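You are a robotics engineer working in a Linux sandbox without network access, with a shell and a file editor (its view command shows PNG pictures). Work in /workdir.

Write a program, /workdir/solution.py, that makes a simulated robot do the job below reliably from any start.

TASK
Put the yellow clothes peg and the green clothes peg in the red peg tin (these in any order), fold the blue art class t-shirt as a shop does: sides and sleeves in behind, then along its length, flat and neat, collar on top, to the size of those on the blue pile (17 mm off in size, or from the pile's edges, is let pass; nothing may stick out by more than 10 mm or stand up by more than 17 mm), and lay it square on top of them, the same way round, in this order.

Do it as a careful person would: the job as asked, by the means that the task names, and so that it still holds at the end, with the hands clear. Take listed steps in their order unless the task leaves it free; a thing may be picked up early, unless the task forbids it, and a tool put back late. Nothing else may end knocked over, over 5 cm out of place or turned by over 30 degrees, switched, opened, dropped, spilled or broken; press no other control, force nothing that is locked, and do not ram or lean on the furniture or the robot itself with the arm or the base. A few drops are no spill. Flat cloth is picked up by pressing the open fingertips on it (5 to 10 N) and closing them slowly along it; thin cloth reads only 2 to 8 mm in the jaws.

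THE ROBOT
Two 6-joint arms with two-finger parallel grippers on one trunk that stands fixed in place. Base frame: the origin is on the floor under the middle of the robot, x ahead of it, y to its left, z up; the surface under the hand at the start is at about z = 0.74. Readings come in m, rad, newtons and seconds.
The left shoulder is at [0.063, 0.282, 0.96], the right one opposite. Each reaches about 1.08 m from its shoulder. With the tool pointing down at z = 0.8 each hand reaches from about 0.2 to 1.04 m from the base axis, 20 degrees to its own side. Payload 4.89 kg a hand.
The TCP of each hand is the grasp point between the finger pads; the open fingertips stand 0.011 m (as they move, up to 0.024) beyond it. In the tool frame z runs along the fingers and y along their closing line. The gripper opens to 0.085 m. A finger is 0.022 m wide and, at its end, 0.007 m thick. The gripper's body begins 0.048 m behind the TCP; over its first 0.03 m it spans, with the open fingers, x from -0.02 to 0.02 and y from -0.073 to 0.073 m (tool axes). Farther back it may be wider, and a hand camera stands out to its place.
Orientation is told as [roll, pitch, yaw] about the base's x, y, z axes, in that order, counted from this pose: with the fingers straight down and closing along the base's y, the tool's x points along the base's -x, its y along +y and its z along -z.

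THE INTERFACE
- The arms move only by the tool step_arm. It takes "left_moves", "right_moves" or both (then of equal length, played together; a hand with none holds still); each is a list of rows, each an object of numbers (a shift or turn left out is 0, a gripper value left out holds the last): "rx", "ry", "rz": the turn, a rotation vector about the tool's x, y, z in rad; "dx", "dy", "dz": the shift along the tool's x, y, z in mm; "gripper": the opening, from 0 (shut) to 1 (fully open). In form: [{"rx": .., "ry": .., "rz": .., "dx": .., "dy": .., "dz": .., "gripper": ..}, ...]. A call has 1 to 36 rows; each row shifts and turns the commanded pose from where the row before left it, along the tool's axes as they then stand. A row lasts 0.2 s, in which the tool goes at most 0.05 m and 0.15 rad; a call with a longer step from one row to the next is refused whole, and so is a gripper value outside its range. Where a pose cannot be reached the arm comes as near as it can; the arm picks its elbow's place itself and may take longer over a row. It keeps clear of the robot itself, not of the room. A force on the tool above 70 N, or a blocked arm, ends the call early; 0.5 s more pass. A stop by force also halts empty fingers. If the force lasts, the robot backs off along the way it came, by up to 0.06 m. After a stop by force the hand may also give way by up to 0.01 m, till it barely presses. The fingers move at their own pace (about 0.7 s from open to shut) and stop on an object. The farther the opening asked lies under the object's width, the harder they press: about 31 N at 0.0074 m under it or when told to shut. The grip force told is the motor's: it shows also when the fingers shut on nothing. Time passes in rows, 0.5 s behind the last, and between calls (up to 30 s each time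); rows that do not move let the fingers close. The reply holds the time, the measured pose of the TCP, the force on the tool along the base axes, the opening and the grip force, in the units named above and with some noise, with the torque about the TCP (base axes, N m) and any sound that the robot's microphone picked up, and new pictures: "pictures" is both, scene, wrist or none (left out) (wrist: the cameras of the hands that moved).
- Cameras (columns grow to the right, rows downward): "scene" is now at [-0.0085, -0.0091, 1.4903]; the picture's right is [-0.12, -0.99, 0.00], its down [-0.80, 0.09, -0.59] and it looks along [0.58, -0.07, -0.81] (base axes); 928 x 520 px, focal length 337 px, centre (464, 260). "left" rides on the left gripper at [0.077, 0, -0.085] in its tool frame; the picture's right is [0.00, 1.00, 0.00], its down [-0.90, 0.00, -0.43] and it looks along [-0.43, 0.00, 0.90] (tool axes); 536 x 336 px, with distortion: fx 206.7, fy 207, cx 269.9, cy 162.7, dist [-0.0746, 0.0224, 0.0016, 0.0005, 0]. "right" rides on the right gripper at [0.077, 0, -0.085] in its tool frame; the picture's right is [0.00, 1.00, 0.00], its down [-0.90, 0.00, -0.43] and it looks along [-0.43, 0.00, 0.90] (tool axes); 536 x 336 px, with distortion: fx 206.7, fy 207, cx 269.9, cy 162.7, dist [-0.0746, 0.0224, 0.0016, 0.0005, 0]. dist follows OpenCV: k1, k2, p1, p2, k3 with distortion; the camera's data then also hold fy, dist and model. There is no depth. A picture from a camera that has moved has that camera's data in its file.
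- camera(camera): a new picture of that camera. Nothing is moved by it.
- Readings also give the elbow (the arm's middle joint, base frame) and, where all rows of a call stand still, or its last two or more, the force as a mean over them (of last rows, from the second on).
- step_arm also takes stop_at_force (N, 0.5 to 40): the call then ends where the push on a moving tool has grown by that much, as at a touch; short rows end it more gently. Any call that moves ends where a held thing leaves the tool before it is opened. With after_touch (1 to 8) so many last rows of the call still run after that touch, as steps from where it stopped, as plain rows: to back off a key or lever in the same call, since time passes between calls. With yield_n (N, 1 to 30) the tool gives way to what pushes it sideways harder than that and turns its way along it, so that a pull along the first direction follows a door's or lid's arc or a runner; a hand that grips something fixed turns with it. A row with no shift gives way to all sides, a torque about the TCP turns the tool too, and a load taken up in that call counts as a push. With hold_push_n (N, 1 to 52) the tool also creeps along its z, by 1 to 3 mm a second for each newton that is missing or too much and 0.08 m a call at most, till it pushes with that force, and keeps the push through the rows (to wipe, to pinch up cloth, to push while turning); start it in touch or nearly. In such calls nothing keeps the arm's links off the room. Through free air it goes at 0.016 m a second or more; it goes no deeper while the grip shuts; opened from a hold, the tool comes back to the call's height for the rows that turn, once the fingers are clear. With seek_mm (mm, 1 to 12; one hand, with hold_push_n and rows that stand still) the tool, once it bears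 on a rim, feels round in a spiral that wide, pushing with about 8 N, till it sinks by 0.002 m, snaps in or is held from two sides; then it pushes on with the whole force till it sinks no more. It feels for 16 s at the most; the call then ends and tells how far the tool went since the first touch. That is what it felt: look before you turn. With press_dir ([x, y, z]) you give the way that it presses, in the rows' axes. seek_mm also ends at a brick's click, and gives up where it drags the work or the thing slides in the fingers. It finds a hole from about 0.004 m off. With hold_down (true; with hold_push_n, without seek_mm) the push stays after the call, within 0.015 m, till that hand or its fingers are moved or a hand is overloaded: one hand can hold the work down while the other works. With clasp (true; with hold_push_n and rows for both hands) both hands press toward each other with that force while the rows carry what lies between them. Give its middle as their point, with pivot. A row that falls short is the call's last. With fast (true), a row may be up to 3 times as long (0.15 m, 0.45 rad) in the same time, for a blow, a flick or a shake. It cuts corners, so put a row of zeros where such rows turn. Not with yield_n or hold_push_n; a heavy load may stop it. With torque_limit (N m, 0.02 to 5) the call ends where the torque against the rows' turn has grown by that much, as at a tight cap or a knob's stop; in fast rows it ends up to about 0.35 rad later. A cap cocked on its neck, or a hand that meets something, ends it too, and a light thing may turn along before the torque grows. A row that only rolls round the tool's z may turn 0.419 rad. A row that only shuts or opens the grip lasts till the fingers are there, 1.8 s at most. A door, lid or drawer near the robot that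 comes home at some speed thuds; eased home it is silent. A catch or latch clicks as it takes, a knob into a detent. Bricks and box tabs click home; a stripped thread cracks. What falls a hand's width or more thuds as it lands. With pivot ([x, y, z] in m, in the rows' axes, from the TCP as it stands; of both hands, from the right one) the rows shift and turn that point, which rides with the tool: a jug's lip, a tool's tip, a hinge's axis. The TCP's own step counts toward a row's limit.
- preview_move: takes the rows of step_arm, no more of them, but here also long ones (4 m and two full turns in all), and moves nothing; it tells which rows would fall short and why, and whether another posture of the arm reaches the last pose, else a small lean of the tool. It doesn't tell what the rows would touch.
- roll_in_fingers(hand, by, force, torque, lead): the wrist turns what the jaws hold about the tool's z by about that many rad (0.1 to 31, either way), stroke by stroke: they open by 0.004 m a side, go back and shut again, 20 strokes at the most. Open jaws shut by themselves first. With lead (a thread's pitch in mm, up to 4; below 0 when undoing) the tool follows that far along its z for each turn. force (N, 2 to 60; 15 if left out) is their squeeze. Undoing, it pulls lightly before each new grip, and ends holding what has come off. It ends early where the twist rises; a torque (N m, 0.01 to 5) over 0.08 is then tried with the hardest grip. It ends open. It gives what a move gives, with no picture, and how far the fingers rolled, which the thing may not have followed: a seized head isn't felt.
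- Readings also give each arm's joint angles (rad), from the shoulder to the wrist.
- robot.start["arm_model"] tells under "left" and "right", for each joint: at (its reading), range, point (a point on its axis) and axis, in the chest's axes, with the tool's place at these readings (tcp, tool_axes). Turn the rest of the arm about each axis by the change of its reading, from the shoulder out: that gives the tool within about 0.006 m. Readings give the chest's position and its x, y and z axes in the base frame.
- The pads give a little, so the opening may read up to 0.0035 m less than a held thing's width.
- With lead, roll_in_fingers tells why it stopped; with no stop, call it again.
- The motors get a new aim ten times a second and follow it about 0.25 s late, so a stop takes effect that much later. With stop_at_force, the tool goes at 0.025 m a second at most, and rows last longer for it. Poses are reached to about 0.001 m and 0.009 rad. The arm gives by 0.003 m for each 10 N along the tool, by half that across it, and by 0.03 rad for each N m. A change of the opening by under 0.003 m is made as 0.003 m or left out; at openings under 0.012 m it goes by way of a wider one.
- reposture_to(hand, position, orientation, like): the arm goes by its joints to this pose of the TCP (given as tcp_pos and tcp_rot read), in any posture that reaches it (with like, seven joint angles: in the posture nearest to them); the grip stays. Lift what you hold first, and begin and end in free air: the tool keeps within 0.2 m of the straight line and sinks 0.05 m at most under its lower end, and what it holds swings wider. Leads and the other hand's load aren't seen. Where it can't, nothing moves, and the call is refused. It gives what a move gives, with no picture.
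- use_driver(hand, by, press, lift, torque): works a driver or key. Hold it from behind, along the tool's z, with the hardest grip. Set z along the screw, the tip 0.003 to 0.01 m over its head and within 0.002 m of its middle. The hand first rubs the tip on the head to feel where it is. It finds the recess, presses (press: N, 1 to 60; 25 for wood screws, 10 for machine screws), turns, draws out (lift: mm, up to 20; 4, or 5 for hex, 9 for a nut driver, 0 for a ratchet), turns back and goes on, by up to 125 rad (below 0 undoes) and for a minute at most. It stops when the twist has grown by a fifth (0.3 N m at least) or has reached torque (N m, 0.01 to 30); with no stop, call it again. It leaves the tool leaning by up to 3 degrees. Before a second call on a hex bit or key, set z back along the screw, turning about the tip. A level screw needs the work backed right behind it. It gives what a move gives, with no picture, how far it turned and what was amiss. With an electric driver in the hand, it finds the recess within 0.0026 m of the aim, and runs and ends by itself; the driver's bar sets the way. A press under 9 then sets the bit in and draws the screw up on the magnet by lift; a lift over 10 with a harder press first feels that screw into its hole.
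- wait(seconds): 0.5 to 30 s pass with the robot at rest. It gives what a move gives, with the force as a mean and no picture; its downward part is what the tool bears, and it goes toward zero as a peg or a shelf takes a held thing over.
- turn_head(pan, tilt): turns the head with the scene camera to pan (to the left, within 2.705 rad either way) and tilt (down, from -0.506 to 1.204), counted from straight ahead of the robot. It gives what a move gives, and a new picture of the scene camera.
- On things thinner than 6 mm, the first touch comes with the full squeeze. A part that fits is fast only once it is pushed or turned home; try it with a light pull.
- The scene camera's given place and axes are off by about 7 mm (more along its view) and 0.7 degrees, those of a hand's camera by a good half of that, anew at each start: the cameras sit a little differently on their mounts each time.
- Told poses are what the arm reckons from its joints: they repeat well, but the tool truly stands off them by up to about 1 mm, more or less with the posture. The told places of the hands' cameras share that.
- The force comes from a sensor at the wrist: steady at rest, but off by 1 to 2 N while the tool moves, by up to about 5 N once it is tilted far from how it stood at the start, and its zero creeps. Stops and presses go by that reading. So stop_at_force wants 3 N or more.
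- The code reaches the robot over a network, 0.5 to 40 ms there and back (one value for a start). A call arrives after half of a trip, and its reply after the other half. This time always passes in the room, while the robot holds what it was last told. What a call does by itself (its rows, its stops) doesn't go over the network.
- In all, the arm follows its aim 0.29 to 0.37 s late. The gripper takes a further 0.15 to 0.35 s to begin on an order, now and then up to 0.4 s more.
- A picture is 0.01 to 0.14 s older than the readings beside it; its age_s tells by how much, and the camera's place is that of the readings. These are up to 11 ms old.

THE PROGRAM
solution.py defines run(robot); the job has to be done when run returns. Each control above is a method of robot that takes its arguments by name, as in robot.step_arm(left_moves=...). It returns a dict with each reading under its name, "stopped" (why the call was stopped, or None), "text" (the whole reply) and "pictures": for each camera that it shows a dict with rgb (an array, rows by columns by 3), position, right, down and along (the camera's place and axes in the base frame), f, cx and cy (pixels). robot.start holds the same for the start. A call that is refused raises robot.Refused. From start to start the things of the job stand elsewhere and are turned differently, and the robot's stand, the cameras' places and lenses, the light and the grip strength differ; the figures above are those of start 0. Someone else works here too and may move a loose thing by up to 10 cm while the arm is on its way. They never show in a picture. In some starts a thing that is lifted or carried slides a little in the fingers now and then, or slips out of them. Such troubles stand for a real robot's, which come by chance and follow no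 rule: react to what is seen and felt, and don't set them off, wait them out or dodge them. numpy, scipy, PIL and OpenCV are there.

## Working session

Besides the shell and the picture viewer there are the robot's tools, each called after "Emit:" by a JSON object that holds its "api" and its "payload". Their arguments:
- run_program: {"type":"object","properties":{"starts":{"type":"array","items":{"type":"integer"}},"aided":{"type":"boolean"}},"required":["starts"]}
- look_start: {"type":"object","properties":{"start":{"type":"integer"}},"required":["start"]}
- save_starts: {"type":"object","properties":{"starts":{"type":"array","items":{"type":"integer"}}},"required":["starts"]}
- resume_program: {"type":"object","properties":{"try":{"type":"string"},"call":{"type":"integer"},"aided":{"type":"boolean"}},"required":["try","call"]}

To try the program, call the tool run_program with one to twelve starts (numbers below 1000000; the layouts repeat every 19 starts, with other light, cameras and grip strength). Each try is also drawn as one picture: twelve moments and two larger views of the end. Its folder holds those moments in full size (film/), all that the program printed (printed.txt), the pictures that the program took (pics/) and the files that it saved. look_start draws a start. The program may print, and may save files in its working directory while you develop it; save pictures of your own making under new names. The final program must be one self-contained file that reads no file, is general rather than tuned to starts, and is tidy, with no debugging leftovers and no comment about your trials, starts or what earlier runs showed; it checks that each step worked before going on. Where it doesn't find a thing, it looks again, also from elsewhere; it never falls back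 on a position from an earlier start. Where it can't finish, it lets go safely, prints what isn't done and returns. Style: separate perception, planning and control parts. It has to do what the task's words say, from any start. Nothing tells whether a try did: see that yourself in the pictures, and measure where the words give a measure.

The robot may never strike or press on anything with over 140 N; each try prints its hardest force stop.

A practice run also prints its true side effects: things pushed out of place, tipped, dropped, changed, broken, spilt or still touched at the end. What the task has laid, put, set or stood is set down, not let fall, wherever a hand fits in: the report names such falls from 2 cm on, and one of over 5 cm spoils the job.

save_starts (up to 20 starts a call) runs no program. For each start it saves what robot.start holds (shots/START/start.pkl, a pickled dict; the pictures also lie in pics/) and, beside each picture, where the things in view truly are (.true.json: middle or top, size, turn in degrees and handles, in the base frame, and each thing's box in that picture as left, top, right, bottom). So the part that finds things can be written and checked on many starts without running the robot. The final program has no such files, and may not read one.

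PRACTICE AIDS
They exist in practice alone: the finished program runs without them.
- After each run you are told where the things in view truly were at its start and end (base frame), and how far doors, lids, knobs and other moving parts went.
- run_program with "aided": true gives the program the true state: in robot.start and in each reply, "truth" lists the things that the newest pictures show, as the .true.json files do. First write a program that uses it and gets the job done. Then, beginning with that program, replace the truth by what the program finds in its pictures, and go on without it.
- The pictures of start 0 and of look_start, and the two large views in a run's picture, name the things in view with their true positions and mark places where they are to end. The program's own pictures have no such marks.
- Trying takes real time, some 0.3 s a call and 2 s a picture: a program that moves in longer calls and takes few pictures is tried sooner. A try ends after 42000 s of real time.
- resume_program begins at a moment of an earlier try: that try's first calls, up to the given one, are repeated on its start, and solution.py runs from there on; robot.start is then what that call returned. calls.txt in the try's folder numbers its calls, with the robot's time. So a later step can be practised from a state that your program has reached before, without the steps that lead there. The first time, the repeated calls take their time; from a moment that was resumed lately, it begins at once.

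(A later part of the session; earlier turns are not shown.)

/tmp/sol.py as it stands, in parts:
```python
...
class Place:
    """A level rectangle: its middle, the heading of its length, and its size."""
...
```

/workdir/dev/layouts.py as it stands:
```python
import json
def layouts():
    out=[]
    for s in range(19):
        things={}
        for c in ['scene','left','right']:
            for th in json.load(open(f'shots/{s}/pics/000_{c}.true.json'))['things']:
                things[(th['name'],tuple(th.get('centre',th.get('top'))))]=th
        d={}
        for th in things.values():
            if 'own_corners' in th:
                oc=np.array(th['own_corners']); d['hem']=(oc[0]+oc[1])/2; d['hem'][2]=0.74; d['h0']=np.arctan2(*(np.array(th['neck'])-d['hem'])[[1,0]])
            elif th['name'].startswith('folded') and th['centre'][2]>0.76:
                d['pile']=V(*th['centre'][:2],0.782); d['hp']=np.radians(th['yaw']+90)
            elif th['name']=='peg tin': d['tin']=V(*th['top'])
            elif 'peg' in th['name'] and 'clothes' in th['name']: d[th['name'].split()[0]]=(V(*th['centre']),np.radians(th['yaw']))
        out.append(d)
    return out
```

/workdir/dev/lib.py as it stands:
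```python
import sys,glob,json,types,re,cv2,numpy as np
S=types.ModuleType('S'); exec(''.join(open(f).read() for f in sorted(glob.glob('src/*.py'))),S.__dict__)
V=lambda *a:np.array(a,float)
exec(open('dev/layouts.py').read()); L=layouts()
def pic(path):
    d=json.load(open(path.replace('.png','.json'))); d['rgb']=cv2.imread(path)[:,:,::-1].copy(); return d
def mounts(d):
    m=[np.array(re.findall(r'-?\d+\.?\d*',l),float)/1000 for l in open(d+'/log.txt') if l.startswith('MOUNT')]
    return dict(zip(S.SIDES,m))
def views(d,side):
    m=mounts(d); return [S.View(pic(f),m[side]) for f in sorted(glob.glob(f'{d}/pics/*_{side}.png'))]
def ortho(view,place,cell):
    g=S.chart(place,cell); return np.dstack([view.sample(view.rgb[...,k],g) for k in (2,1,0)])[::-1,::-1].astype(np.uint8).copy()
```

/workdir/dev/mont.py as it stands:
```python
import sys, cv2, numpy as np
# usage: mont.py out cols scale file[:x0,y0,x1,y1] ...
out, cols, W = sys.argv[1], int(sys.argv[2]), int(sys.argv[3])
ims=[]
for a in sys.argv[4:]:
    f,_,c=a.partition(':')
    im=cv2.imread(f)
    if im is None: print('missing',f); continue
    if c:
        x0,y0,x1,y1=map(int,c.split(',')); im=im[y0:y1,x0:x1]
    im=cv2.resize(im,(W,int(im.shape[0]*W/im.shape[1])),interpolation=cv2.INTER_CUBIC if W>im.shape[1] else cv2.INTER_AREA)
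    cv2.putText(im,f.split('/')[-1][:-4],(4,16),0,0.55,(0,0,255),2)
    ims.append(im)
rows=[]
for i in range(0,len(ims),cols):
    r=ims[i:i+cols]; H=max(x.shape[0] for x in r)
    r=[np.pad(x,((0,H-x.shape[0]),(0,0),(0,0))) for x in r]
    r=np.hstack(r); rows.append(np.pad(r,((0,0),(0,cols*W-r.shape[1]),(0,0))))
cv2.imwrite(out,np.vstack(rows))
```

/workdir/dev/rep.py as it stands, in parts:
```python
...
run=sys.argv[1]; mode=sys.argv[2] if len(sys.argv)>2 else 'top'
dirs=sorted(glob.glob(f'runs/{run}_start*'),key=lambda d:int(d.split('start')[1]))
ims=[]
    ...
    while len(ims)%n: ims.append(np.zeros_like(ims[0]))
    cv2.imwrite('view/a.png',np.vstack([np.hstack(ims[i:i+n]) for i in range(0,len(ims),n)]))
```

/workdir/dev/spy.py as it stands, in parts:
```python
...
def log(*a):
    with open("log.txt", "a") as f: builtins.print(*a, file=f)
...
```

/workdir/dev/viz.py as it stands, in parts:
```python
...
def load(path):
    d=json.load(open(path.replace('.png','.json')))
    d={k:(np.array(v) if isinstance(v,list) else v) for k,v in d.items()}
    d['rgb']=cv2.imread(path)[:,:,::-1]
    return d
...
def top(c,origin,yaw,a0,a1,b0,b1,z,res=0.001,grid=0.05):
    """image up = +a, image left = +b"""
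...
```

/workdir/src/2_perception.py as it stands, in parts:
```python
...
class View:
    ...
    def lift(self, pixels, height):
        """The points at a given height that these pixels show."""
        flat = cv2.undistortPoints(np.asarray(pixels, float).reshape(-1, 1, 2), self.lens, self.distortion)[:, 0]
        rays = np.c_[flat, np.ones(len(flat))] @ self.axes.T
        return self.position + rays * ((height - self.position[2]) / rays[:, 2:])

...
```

```bash
cd /workdir && for s in 0 1 2 5 7 8 9 12 15 16 18; do echo "== $s"; grep -E "^REL (strip|laid|end)|^STRIP|CRASH|THERE False" runs/016_start$s/log.txt | cut -c1-200; grep pinch_cloth runs/016_start$s/log.txt | awk 'NR%2==0' | sed -E 's/.*w([0-9.]+) r.*w([0-9.]+).*/\1 \2/' | tr '\n' ';'; echo; done; grep -v "^  #" runs/016_start3/log.txt; python dev/rep.py 016
```

```text
== 0
STRIP [0.5984, 0.0549, 0.748] 0.8866 0.439 0.1785
REL strip corners (-217,91,6) (-217,-93,-6) (205,-88,1) (199,89,-1) own (-221,27,-6) (-216,-23,-7) (124,63,-7) (118,-38,-4) neck (209,0,-6) mid (11,0,-1) top 15
STRIP [0.5973, 0.0528, 0.748] 0.8762 0.4177 0.1774
REL strip corners (-206,91,6) (-209,-93,-6) (194,-89,1) (189,88,-1) own (-211,28,-6) (-208,-23,-7) (115,64,-7) (108,-37,-3) neck (198,0,-6) mid (9,-1,-1) top 16
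STRIP [0.5971, 0.0495, 0.748] 0.8657 0.4115 0.175
REL strip corners (-204,88,7) (-203,-96,-3) (190,-90,1) (187,87,-1) own (-211,26,-6) (-206,-26,-7) (113,64,-7) (105,-37,-3) neck (195,-2,-6) mid (7,0,-1) top 16
REL laid corners (-109,84,14) (-116,-75,20) (114,-109,-12) (125,87,1) own (37,64,9) (42,-25,5) (65,30,0) (71,-33,8) neck (122,-10,-18) mid (-6,-1,13) top 34
REL end corners (-112,86,12) (-116,-82,11) (115,-110,-16) (124,86,1) own (37,65,4) (42,-25,4) (65,30,1) (71,-34,7) neck (123,-11,-19) mid (-5,-3,11) top 32
0.0032 0.0035;0.0073 0.0035;0.0065 0.004;0.0065 0.0065;
== 1
STRIP [0.6974, 0.055, 0.748] 0.8866 0.437 0.1804
REL strip corners (-218,92,5) (-217,-97,0) (205,-85,3) (197,89,-5) own (-218,49,-6) (-218,-27,-7) (124,63,-7) (117,-44,-3) neck (208,0,-6) mid (10,1,-1) top 17
STRIP [0.6942, 0.0529, 0.748] 0.8866 0.4179 0.1794
REL strip corners (-206,92,3) (-208,-93,3) (195,-86,2) (188,89,-1) own (-207,49,-6) (-208,-26,-6) (113,63,-7) (109,-44,-3) neck (198,0,-6) mid (8,0,-1) top 18
STRIP [0.6943, 0.0516, 0.748] 0.8657 0.4081 0.1776
REL strip corners (-197,98,1) (-208,-84,5) (190,-84,2) (181,91,-1) own (-200,54,-6) (-208,-21,-6) (107,64,-7) (104,-43,-3) neck (192,2,-6) mid (5,2,0) top 18
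REL laid corners (-113,-76,22) (115,-113,-16) (123,88,0) (-108,83,20) own (40,78,5) (49,-34,4) (81,14,1) (80,-24,7) neck (122,-8,-19) mid (-3,-3,12) top 32
REL end corners (-117,-78,12) (122,-108,-10) (123,87,-5) (-111,86,14) own (43,80,4) (50,-34,3) (81,14,1) (80,-25,7) neck (122,-11,-21) mid (-2,-3,9) top 28
0.0027 0.0031;0.0061 0.0048;0.0051 0.0048;0.0065 0.0051;
== 2
STRIP [0.7203, 0.1262, 0.748] 0.8762 0.4398 0.1784
REL strip corners (-218,91,6) (-211,-96,4) (209,-75,5) (198,82,-1) own (-221,28,-6) (-214,-32,-6) (121,64,-7) (116,-32,-4) neck (207,-6,-6) mid (11,0,-1) top 15
REL laid corners (-103,84,19) (-106,-88,16) (111,-102,14) (112,89,2) own (64,47,8) (65,-46,6) (53,24,3) (53,-41,14) neck (120,-18,-4) mid (-4,-4,13) top 33
REL end corners (-103,85,24) (-111,-91,6) (112,-104,4) (111,91,2) own (64,47,6) (65,-46,6) (53,25,3) (53,-41,14) neck (121,-16,-7) mid (-4,-4,11) top 28
0.0032 0.0044;0.006 0.006;
== 5
STRIP [0.6952, 0.2099, 0.748] 0.8866 0.437 0.1804
REL strip corners (-215,93,7) (-214,-94,-4) (207,-86,5) (201,89,0) own (-220,31,-6) (-215,-24,-6) (128,61,-7) (120,-34,-3) neck (210,0,-6) mid (12,0,-1) top 14
STRIP [0.6947, 0.2075, 0.748] 0.8831 0.4169 0.1782
REL strip corners (-205,93,5) (-206,-93,-2) (196,-87,4) (191,89,4) own (-210,29,-6) (-207,-22,-6) (117,62,-7) (109,-33,-3) neck (199,0,-6) mid (9,1,-1) top 16
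REL laid corners (-104,-84,12) (115,-112,-7) (125,81,-3) (-104,84,20) own (48,43,11) (46,-33,4) (69,16,0) (72,-34,9) neck (120,-6,-20) mid (-1,-4,12) top 36
REL end corners (-115,-77,13) (116,-113,-9) (127,80,-6) (-106,86,14) own (54,46,14) (48,-32,4) (69,16,0) (73,-35,7) neck (120,-8,-21) mid (-1,-4,10) top 28
0.0027 0.0052;0.0064 0.004;0.006 0.0052;
== 7
STRIP [0.7777, 0.1533, 0.748] 0.5376 0.4412 0.1822
REL strip corners (-216,96,4) (-217,-88,1) (205,-86,3) (200,91,-3) own (-220,30,-6) (-216,-21,-7) (118,60,-7) (121,-43,-3) neck (211,1,-6) mid (11,1,-1) top 14
REL laid corners (-107,-82,25) (106,-101,11) (102,95,-6) (-106,88,20) own (72,52,1) (70,-33,4) (50,25,8) (65,-26,16) neck (116,-4,-2) mid (-7,1,12) top 37
REL end corners (-108,-85,18) (103,-105,11) (104,93,-8) (-107,90,12) own (72,51,1) (70,-34,4) (52,24,7) (65,-27,14) neck (117,-6,-1) mid (-7,0,10) top 30
0.0032 0.0036;0.0064 0.0069;
== 8
STRIP [0.7777, 0.1322, 0.748] 0.7016 0.4419 0.181
REL strip corners (-219,91,6) (-213,-96,5) (208,-73,4) (193,88,-7) own (-222,28,-6) (-216,-35,-6) (118,64,-7) (121,-59,4) neck (207,-4,-6) mid (9,0,-1) top 14
REL laid corners (-105,74,25) (-99,-88,27) (116,-92,9) (99,98,-3) own (79,48,8) (73,-39,9) (64,35,5) (53,-43,19) neck (119,1,-5) mid (-2,-1,12) top 33
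REL end corners (-109,77,19) (-102,-91,7) (116,-92,8) (96,100,-7) own (78,51,6) (73,-39,9) (64,36,4) (54,-43,19) neck (119,4,-3) mid (-3,-1,11) top 29
0.0032 0.0065;0.0051 0.0068;
== 9
STRIP [0.769, 0.1421, 0.748] 0.6912 0.4371 0.1793
REL strip corners (-215,87,7) (-207,-101,-6) (211,-78,5) (198,87,-7) own (-218,24,-6) (-212,-41,-6) (125,64,-7) (124,-45,-1) neck (210,-7,-6) mid (14,-1,0) top 18
REL laid corners (-107,80,31) (-107,-89,17) (125,-87,7) (105,99,-4) own (58,61,6) (50,-26,8) (65,35,1) (60,-36,12) neck (121,0,-10) mid (-6,0,13) top 34
REL end corners (-113,81,18) (-106,-94,14) (125,-87,1) (105,99,-6) own (60,61,4) (53,-25,8) (65,35,1) (62,-38,10) neck (121,0,-11) mid (-5,0,11) top 31
0.0041 0.0036;0.0064 0.006;
== 12
STRIP [0.6106, 0.1616, 0.748] 1.0472 0.4377 0.1793
REL strip corners (-217,92,4) (-214,-94,-6) (226,-54,-1) (194,92,-7) own (-220,26,-6) (-216,-36,-6) (119,63,-7) (125,-58,5) neck (209,-5,-6) mid (11,0,-1) top 15
REL laid corners (-104,-86,10) (113,-102,10) (113,86,-1) (-103,83,27) own (73,23,6) (68,-45,3) (67,29,9) (65,-38,14) neck (121,-15,-6) mid (-2,-4,12) top 32
REL end corners (-106,-86,4) (110,-105,-1) (112,84,-2) (-101,86,21) own (73,22,4) (68,-45,3) (68,28,8) (64,-40,12) neck (121,-16,-8) mid (-2,-5,10) top 29
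0.0028 0.006;0.0068 0.0064;
== 15
STRIP [0.6509, 0.0437, 0.748] 0.8936 0.4392 0.1814
REL strip corners (-217,93,9) (-217,-95,1) (204,-86,0) (199,88,1) own (-221,32,-6) (-218,-27,-6) (123,63,-7) (116,-28,-4) neck (207,-1,-6) mid (10,0,-1) top 15
STRIP [0.6513, 0.0431, 0.748] 0.8936 0.4183 0.1778
REL strip corners (-208,90,-2) (-206,-94,3) (194,-88,0) (191,87,3) own (-212,33,-6) (-209,-26,-6) (115,65,-7) (107,-26,-4) neck (197,-2,-6) mid (9,1,-1) top 16
STRIP [0.6514, 0.0422, 0.748] 0.8831 0.4127 0.1766
REL strip corners (-206,92,1) (-203,-88,5) (191,-88,0) (188,88,3) own (-212,35,-6) (-207,-28,-6) (113,65,-7) (104,-26,-4) neck (195,-1,-6) mid (7,1,-1) top 16
REL laid corners (-112,-83,12) (117,-105,-7) (120,91,-5) (-101,82,27) own (38,81,11) (45,-25,4) (53,38,1) (80,-20,4) neck (122,-17,-18) mid (-6,0,12) top 36
REL end corners (-114,-86,5) (117,-107,-11) (120,89,-7) (-114,79,13) own (36,83,6) (45,-24,4) (53,39,1) (80,-20,4) neck (122,-18,-19) mid (-5,0,10) top 30
0.0028 0.0032;0.006 0.0044;0.006 0.0044;0.0064 0.006;
== 16
STRIP [0.7262, 0.1494, 0.748] 0.8936 0.4358 0.1748
REL strip corners (-216,93,7) (-216,-94,-6) (205,-88,-1) (199,88,-2) own (-221,31,-6) (-217,-23,-7) (125,67,-7) (119,-43,-3) neck (209,-1,-6) mid (10,0,-1) top 15
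STRIP [0.7252, 0.1464, 0.748] 0.8831 0.4159 0.1731
REL strip corners (-208,90,5) (-206,-95,-5) (195,-88,-2) (190,87,-3) own (-212,27,-6) (-208,-25,-7) (117,68,-7) (110,-42,-4) neck (200,-2,-6) mid (8,0,-1) top 14
STRIP [0.7258, 0.1446, 0.748] 0.8831 0.4135 0.1721
REL strip corners (-205,91,7) (-204,-93,0) (194,-87,-2) (187,89,-2) own (-211,30,-6) (-208,-24,-6) (115,69,-7) (108,-41,-4) neck (198,0,-6) mid (8,0,-1) top 15
0.0032 0.0036;0.0059 0.0043;0.0065 0.004;0.0065 0.0049;
== 18
STRIP [0.7242, 0.161, 0.748] 0.8831 0.4372 0.1773
REL strip corners (-215,90,6) (-215,-93,-4) (207,-85,-1) (198,89,-5) own (-220,27,-6) (-215,-22,-6) (123,66,-7) (119,-29,0) neck (209,0,-6) mid (12,1,-1) top 17
STRIP [0.7241, 0.159, 0.748] 0.8762 0.4153 0.174
REL strip corners (-204,89,6) (-203,-94,1) (196,-87,-2) (189,88,-4) own (-210,25,-6) (-206,-26,-6) (114,67,-7) (110,-29,0) neck (199,-1,-6) mid (9,0,-1) top 18
STRIP [0.723, 0.1543, 0.748] 0.8796 0.4035 0.1718
REL strip corners (-198,91,7) (-195,-91,4) (189,-88,-1) (185,87,-3) own (-205,28,-6) (-202,-27,-6) (111,67,-7) (105,-28,0) neck (194,-2,-6) mid (8,1,0) top 20
REL laid corners (-118,-75,13) (128,-91,-1) (124,96,4) (-115,75,21) own (44,56,8) (30,-32,5) (62,26,1) (62,-20,8) neck (125,-2,-17) mid (-7,0,13) top 36
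REL end corners (-115,-82,7) (127,-94,-7) (123,92,0) (-110,86,14) own (43,59,3) (31,-33,3) (62,26,1) (62,-20,7) neck (122,-5,-19) mid (-7,0,11) top 33
0.0045 0.004;0.0067 0.004;0.0045 0.006;0.0065 0.0065;
TRACKS 42
MOUNT [-0.7 -0.3  4.   1.7 -0.3  0.3]
TRACKS 38
MOUNT [-1.8  1.9  0.8 -0.5  3.5  2.4]
EST shirt none
    sleeves None
EST shirt none
    sleeves None
EST shirt none
    sleeves None
PRINT Stopped, as the open t-shirt cannot be made out.  Not done: put the pegs in the tin; fold the t-shirt and lay it on the pile.Traceback (most recent call last):
  File "/workdir/dev/rep.py", line 12, in <module>
    pl=[l for l in L if l.startswith('pile')][0]; m=re.findall(r'-?\d+\.\d+(?:e-?\d+)?',pl); o=(float(m[0]),float(m[1])); hp=float(m[3])
       ~~~~~~~~~~~~~~~~~~~~~~~~~~~~~~~~~~~~~~^^^
IndexError: list index out of range
```

```bash
cd /workdir && cat > dev/rep2.py <<'EOF'
import sys,glob,re,os; sys.path.insert(0,'dev')
from viz import *
run=sys.argv[1]; tag=sys.argv[2] if len(sys.argv)>2 else 'end'
dirs=sorted(glob.glob(f'runs/{run}_start*'),key=lambda d:int(d.split('start')[1])); ims=[]
for d in dirs:
    if not os.path.exists(d+f'/z_{tag}_right.png'): continue
    L=open(d+'/log.txt').read().split('\n')
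    pl=[l for l in L if l.startswith('pile')][0]; m=re.findall(r'-?\d+\.\d+(?:e-?\d+)?',pl); o=(float(m[0]),float(m[1])); hp=float(m[3])
    im=top(load(d+f'/z_{tag}_right.png'),o,hp,-0.15,0.15,-0.14,0.14,0.795,0.0008,0)[:375,:350].copy()
    f=lambda a,b:(int((0.14-b)/0.0008),int((0.15-a)/0.0008))
    cv2.rectangle(im,f(0.1145,0.0945),f(-0.1145,-0.0945),(0,255,255),1)
    var=[l[8:] for l in L if l.startswith('variant')]
    cv2.putText(im,d.split('start')[1]+' '+(var[0][:44] if var else ''),(3,14),0,0.42,(0,0,255),1)
    s=cv2.imread(d+f'/z_{tag}_left.png')[70:220,95:445][::-1,::-1]
    ims.append(np.vstack([im,cv2.resize(s,(350,150),interpolation=cv2.INTER_CUBIC)]))
n=min(len(ims),5 if len(ims)<=10 else 6)
while len(ims)%n: ims.append(np.zeros_like(ims[0]))
cv2.imwrite('view/a.png',np.vstack([np.hstack(ims[i:i+n]) for i in range(0,len(ims),n)]))
EOF
python dev/rep2.py 016
```

```text
(no output)
```

View /workdir/view/a.png

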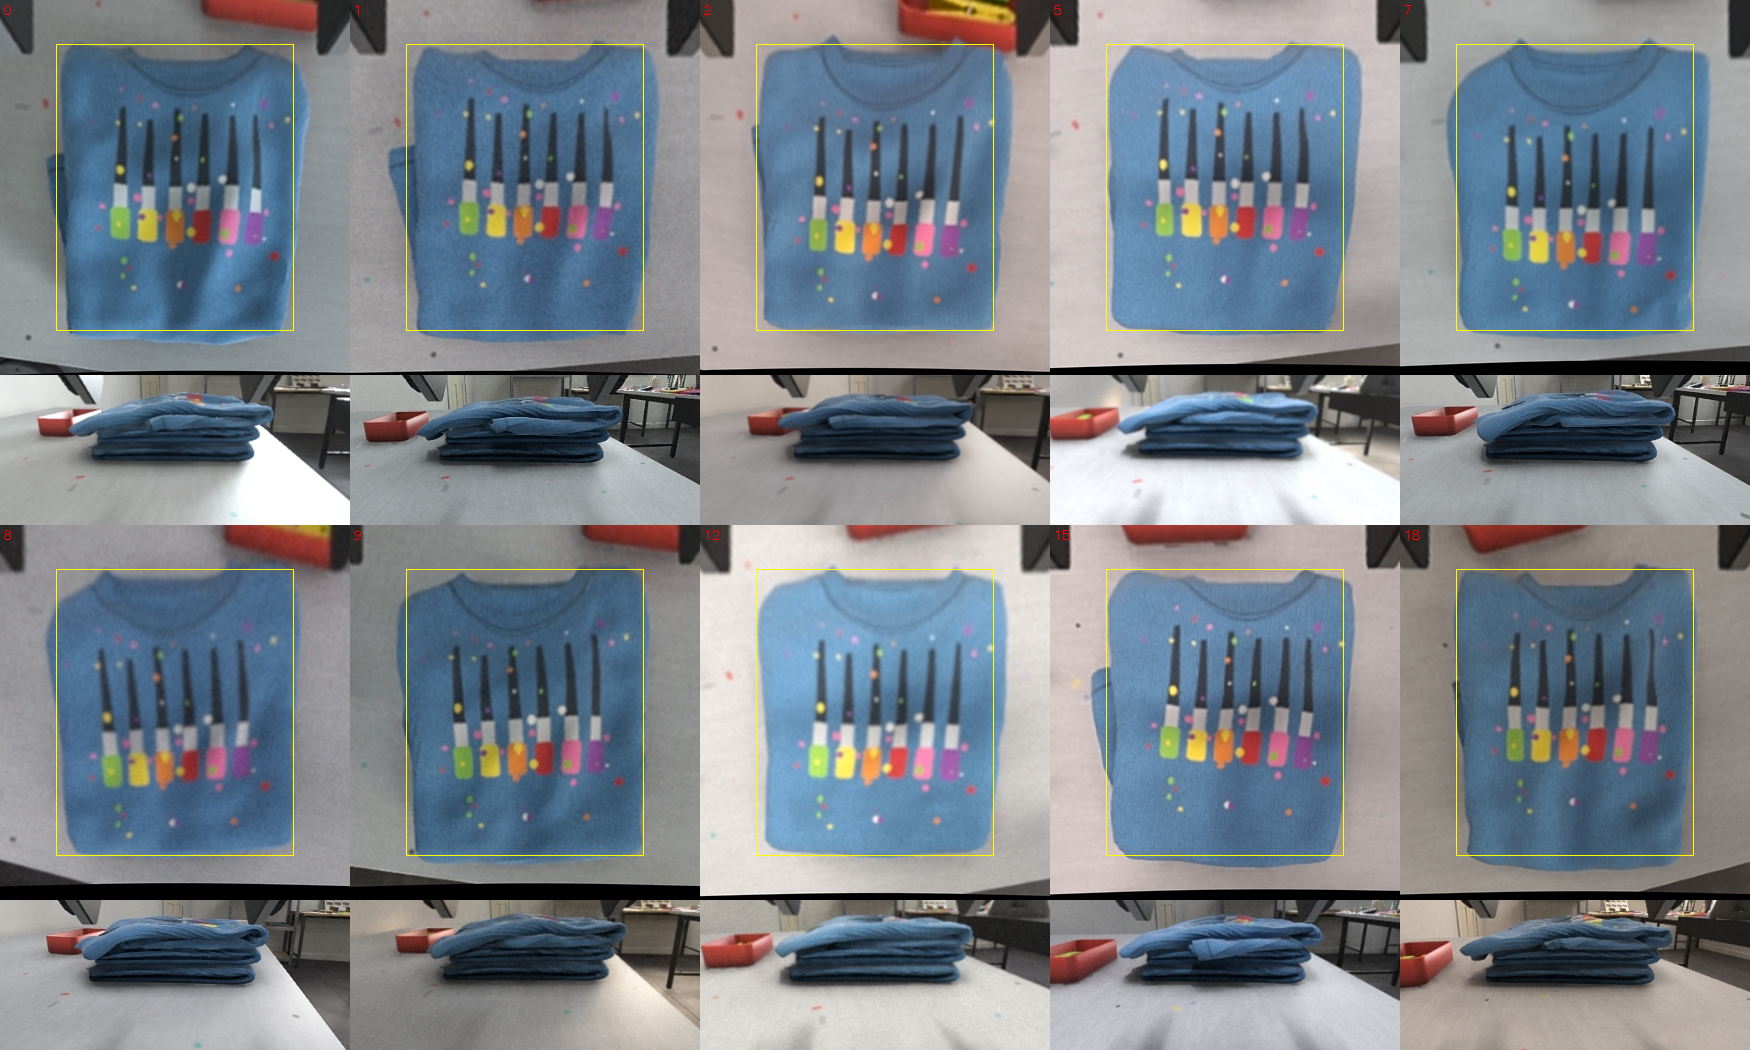

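```bash
cd /workdir && python dev/rep.py 013 text end strip | grep -A3 -E "variant (135|154|173|192|211|230)" | cut -c1-190; for s in 135 154 173 192 211 230; do grep -A2 "^\[pinch2" runs/013_start$s/log.txt | grep -o " w [0-9.]*" | tr '\n' ' '; echo; done; grep "^REL moved" runs/016_start2/log.txt runs/016_start7/log.txt runs/016_start8/log.txt | cut -c1-220; python - <<'EOF'
import sys; sys.path.insert(0,'/workdir/dev')
from lib import *
ims=[]
for n in (0,2,7,8,16,18):
    d=f'runs/016_start{n}'; m=mounts(d)['right']
    line=[l for l in open(d+'/log.txt') if l.startswith('STRIP')][0]; x=[float(t) for t in re.findall(r'-?\d+\.\d+',line)]
    P=S.Place(x[:3],x[3],0.5,0.24)
    vs=[v for v in views(d,'right') if np.linalg.norm(v.lift([[v.lens[0,2],97]],0.748)[0]-P.middle)<0.03 and abs(np.linalg.norm(v.position-P.middle)-0.38)<0.02]
    ims.append(ortho(vs[0],P,0.0008))
cv2.imwrite('view/a.png',np.hstack(ims))
EOF
```

```text
variant 135 {'W': 0.172, 'extra': 0}
REL strip corners (-204,84,23) (-209,-90,3) (219,-79,12) (205,92,3) own (-206,29,2) (-209,-21,1) (127,70,1) (139,-53,5) neck (220,0,2) mid (21,0,7) top 25
REL end corners (-121,78,10) (-115,-92,11) (88,-98,4) (84,92,3) own (42,53,7) (45,-42,6) (4,24,11) (34,-20,5) neck (95,-7,1) mid (-28,-2,14) top 43
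   [end] t=57.9 real=1112 stop=None
variant 154 {'W': 0.172, 'extra': 8}
REL strip corners (-207,84,3) (-207,-91,11) (217,-80,14) (210,86,8) own (-207,17,1) (-210,-25,2) (130,70,1) (139,-61,5) neck (219,-3,2) mid (21,0,7) top 24
REL end corners (-114,79,13) (-107,-85,25) (81,-97,6) (89,84,9) own (47,46,4) (48,-21,3) (16,32,12) (33,-35,20) neck (91,-5,1) mid (-27,0,15) top 49
   [end] t=60.4 real=1071 stop=None
variant 173 {'W': 0.172, 'BB': 0.043, 'extra': 8}
REL strip corners (-206,93,12) (-207,-91,11) (215,-82,6) (206,83,3) own (-207,30,2) (-209,-24,1) (128,70,1) (139,-48,6) neck (219,0,2) mid (21,2,7) top 26
REL end corners (-119,77,17) (-107,-86,27) (87,-96,5) (83,91,0) own (31,47,3) (41,-36,4) (-1,21,15) (33,-4,1) neck (94,-5,1) mid (-27,0,17) top 47
   [end] t=53.9 real=1021 stop=None
variant 192 {'W': 0.172, 'op': 0.055, 'extra': 3, 'spread': 0.003}
REL strip corners (-206,85,15) (-207,-91,11) (214,-85,6) (210,88,6) own (-206,16,1) (-209,-24,2) (131,65,1) (138,-63,7) neck (220,0,2) mid (21,0,7) top 23
REL end corners (-128,78,13) (-117,-88,2) (76,-79,6) (68,97,4) own (0,28,1) (14,-5,1) (5,35,15) (11,-46,26) neck (73,9,5) mid (-41,4,17) top 44
   [end] t=55.2 real=993 stop=None
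variant 211 {'W': 0.178, 'BB': 0.04, 'extra': 4, 'spread': 0.002}
REL strip corners (-206,85,14) (-199,-101,2) (226,-70,20) (206,84,1) own (-210,23,2) (-202,-31,2) (139,60,1) (131,-56,10) neck (221,-8,2) mid (23,-2,8) top 24
REL end corners (-123,71,13) (-116,-82,22) (94,-80,10) (65,95,5) own (38,58,1) (31,-33,4) (8,32,6) (18,-49,22) neck (86,-2,1) mid (-36,-2,16) top 50
   [end] t=60.1 real=1069 stop=None
variant 230 {'W': 0.172, 'BB': 0.03, 'extra': 0, 'lean': (33, 33)}
REL strip corners (-206,85,16) (-206,-89,2) (216,-82,4) (216,81,13) own (-206,12,2) (-207,-19,2) (132,72,1) (137,-42,5) neck (221,3,2) mid (23,1,7) top 23
REL end corners (-136,70,10) (-107,-82,20) (78,-94,6) (69,88,1) own (8,25,4) (25,-14,4) (-1,35,15) (23,-43,24) neck (81,-4,2) mid (-37,0,18) top 50
   [end] t=59.5 real=1151 stop=None
 w 0.0066  w 0.007 
 w 0.008  w 0.007 
 w 0.0055  w 0.0055 
 w 0.0075  w 0.006 
 w 0.0065  w 0.0047 
 w 0.006  w 0.0036 
runs/016_start2/log.txt:REL moved corners (-64,347,252) (-48,332,71) (285,614,276) (270,635,176) own (-64,347,252) (-50,334,59) (220,543,-23) (181,582,168) neck (265,621,222) mid (120,488,191) top 320
runs/016_start2/log.txt:REL moved corners (-44,323,-26) (81,186,-30) (389,474,-29) (278,589,-35) own (-7,275,-40) (38,232,-40) (232,524,-41) (291,447,-38) neck (343,526,-40) mid (189,404,-34) top -18
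runs/016_start2/log.txt:REL moved corners (170,511,68) (277,388,54) (353,439,40) (255,560,34) own (217,492,53) (275,434,47) (229,485,70) (292,443,83) neck (282,472,16) mid (264,468,139) top 250
runs/016_start2/log.txt:REL moved corners (69,88,70) (71,-71,62) (166,-82,49) (165,77,38) own (99,48,56) (103,-38,53) (104,33,74) (121,-35,87) neck (134,-10,22) mid (114,0,145) top 254
runs/016_start2/log.txt:REL moved corners (-102,82,20) (-98,-88,19) (116,-99,18) (112,92,1) own (65,49,8) (69,-44,5) (55,25,3) (56,-40,15) neck (123,-15,-7) mid (-2,-3,12) top 33
runs/016_start7/log.txt:REL moved corners (-189,403,71) (-158,363,294) (194,632,286) (187,641,178) own (-181,383,254) (-183,393,71) (110,569,-18) (88,602,167) neck (177,627,232) mid (13,512,198) top 322
runs/016_start7/log.txt:REL moved corners (-160,361,-25) (-57,215,-33) (286,463,-33) (179,605,-33) own (-128,309,-40) (-93,270,-41) (129,533,-41) (193,451,-37) neck (239,539,-40) mid (78,421,-35) top -20
runs/016_start7/log.txt:REL moved corners (75,513,59) (173,404,135) (265,449,41) (146,578,31) own (128,522,46) (169,457,49) (131,498,70) (179,478,68) neck (193,496,22) mid (159,485,140) top 248
runs/016_start7/log.txt:REL moved corners (59,75,70) (81,-70,61) (166,-91,45) (149,90,50) own (107,52,56) (103,-26,57) (101,31,80) (126,-14,76) neck (137,-3,28) mid (115,4,148) top 256
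runs/016_start7/log.txt:REL moved corners (-101,-83,27) (109,-99,9) (103,96,-6) (-102,85,22) own (73,52,1) (72,-32,4) (52,25,7) (68,-25,15) neck (118,-3,-4) mid (-5,1,12) top 35
runs/016_start8/log.txt:REL moved corners (-45,452,266) (-29,428,72) (363,611,280) (354,640,181) own (-45,452,254) (-30,430,61) (287,559,-18) (265,607,166) neck (348,626,226) mid (172,537,194) top 324
runs/016_start8/log.txt:REL moved corners (-32,421,-26) (54,257,-29) (426,459,-30) (348,597,-35) own (-8,365,-41) (25,311,-40) (286,545,-41) (341,434,-29) neck (396,520,-39) mid (215,439,-34) top -16
runs/016_start8/log.txt:REL moved corners (236,532,52) (317,398,63) (391,440,29) (301,578,39) own (278,519,38) (322,444,45) (292,518,72) (339,446,88) neck (340,501,22) mid (309,482,139) top 248
runs/016_start8/log.txt:REL moved corners (75,74,57) (88,-78,82) (172,-71,47) (150,89,44) own (108,47,44) (110,-38,53) (115,37,78) (126,-46,95) neck (146,2,28) mid (117,0,145) top 254
runs/016_start8/log.txt:REL moved corners (-94,82,14) (-95,-88,18) (116,-91,11) (100,98,-2) own (78,47,9) (73,-39,9) (64,36,5) (53,-42,19) neck (120,0,-5) mid (-2,-1,12) top 31
```

View /workdir/view/a.png

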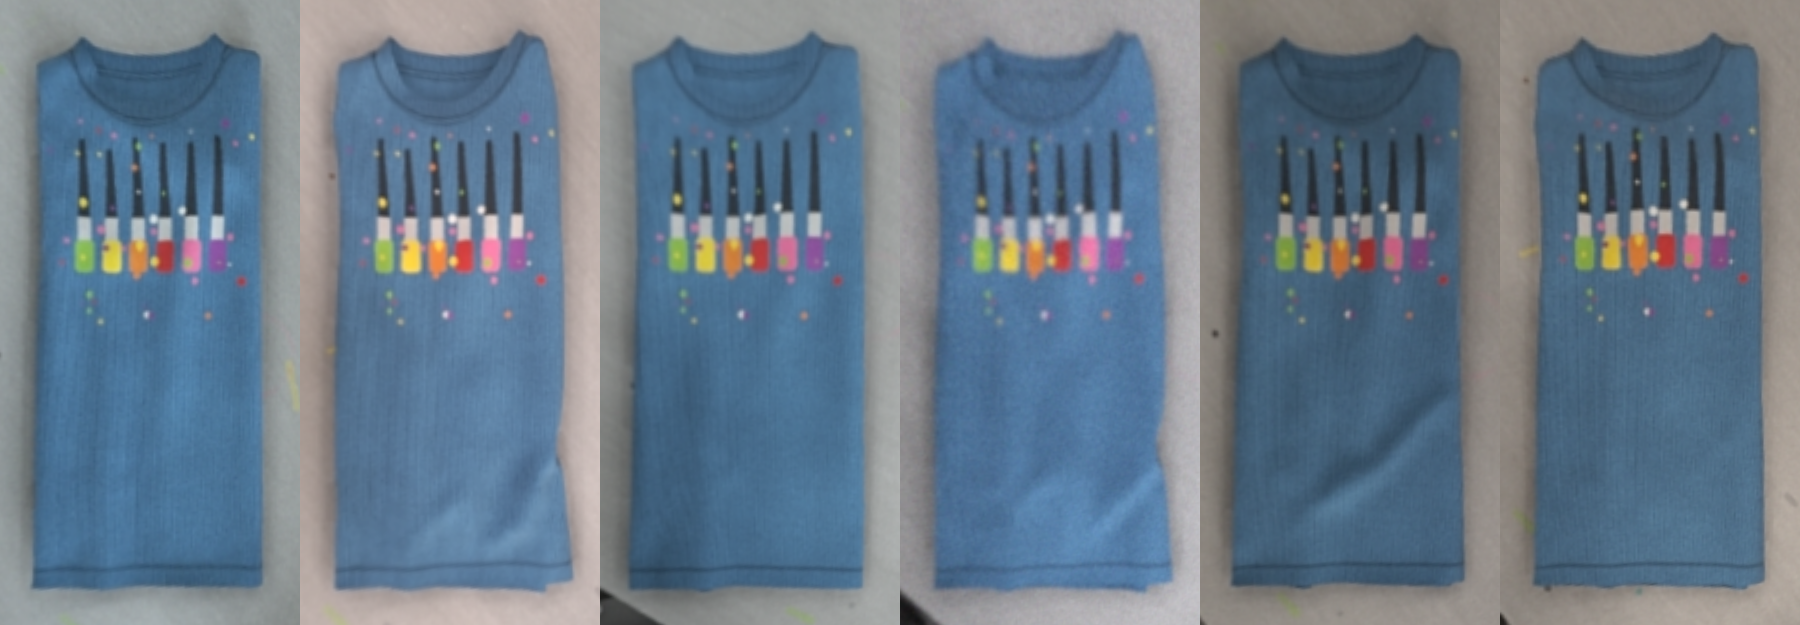

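```bash
cd /workdir && python dev/mont.py view/a.png 4 440 $(for s in 135 211 230; do for t in pinch2_right pinch2_left carried_right carried_left; do echo runs/013_start$s/z_$t.png:110,40,430,300; done; done); for s in 135 211 230; do grep -E "^REL (hang|put1)" runs/013_start$s/log.txt; done; for d in runs/008_start* runs/009* runs/010* runs/011*; do echo $d $(grep variant $d/log.txt | cut -c1-90) $(grep -A2 "^\[pinch2" $d/log.txt | grep -o " w [0-9.]*" | tr '\n' ' '); grep -E "^REL (end|laid|put2)" $d/log.txt | tail -1 | cut -c1-190; done
```

```text
REL hang corners (-42,74,-183) (-41,-63,-176) (62,-93,-191) (51,84,-192) own (-7,49,-198) (3,-34,-198) (-8,31,-154) (19,-28,-160) neck (32,-9,-207) mid (6,-1,-96) top 12
REL put1 corners (-40,86,49) (-36,-90,47) (94,-94,4) (86,93,0) own (43,53,5) (45,-39,4) (4,25,11) (36,-18,3) neck (99,-5,1) mid (3,0,56) top 155
REL hang corners (-54,73,-182) (-11,-83,-2) (61,-69,-180) (48,88,-181) own (-13,51,-202) (-5,-24,-196) (3,37,-147) (24,-47,-124) neck (22,-2,-202) mid (5,-1,-90) top 16
REL put1 corners (-48,84,53) (-46,-78,56) (102,-72,7) (70,94,4) own (42,56,1) (32,-32,3) (10,33,8) (21,-48,23) neck (87,-1,1) mid (0,-1,59) top 157
REL hang corners (-25,91,-180) (-12,-78,0) (62,-80,-187) (44,84,-185) own (-18,33,-184) (-5,-10,-195) (2,42,-150) (24,-40,-132) neck (21,0,-199) mid (7,3,-88) top 15
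REL put1 corners (-53,81,44) (-32,-73,31) (95,-83,3) (74,84,7) own (7,25,1) (29,-15,3) (3,34,15) (37,-43,21) neck (87,0,7) mid (1,0,61) top 157
runs/008_start108 variant 108 {'taper': 1} w 0.0066 w 0.0062
runs/008_start127 variant 127 {'peel': 0.0} w 0.0076 w 0.0076
runs/008_start146 variant 146 {'op': 0.065} w 0.0075 w 0.0075
runs/008_start165 variant 165 {'spread': 0.005} w 0.0065 w 0.0068
runs/008_start184 variant 184 {'peel': -1.0} w 0.0074 w 0.0082
runs/008_start203 variant 203 {'D': 1} w 0.0 w 0.0
runs/008_start32 variant 32 {} w 0.0068 w 0.0077
runs/008_start51 variant 51 {'BB': 0.042, 'lean': (25, 25)} w 0.0067 w 0.0075
runs/008_start70 variant 70 {'BB': 0.072} w 0.0043 w 0.0068
runs/008_start89 variant 89 {'extra': 20} w 0.0064 w 0.0075
runs/009_start32 w 0.0065 w 0.0071
REL end corners (-99,80,25) (-103,-87,24) (96,-100,4) (94,95,16) own (84,56,5) (64,-36,7) (35,16,6) (47,-25,24) neck (102,-2,1) mid (-11,-2,14) top 36
runs/010_start32
REL end corners (-100,87,19) (-103,-86,25) (98,-98,3) (92,100,8) own (86,58,2) (64,-36,6) (36,16,6) (48,-25,23) neck (103,0,1) mid (-11,-1,13) top 34
runs/011_start32 w 0.0071 w 0.0037
REL end corners (-115,74,11) (-111,-85,11) (107,-92,-8) (93,94,1) own (66,44,5) (63,-86,3) (65,-5,1) (35,-36,10) neck (113,6,7) mid (-10,-8,13) top 35
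```

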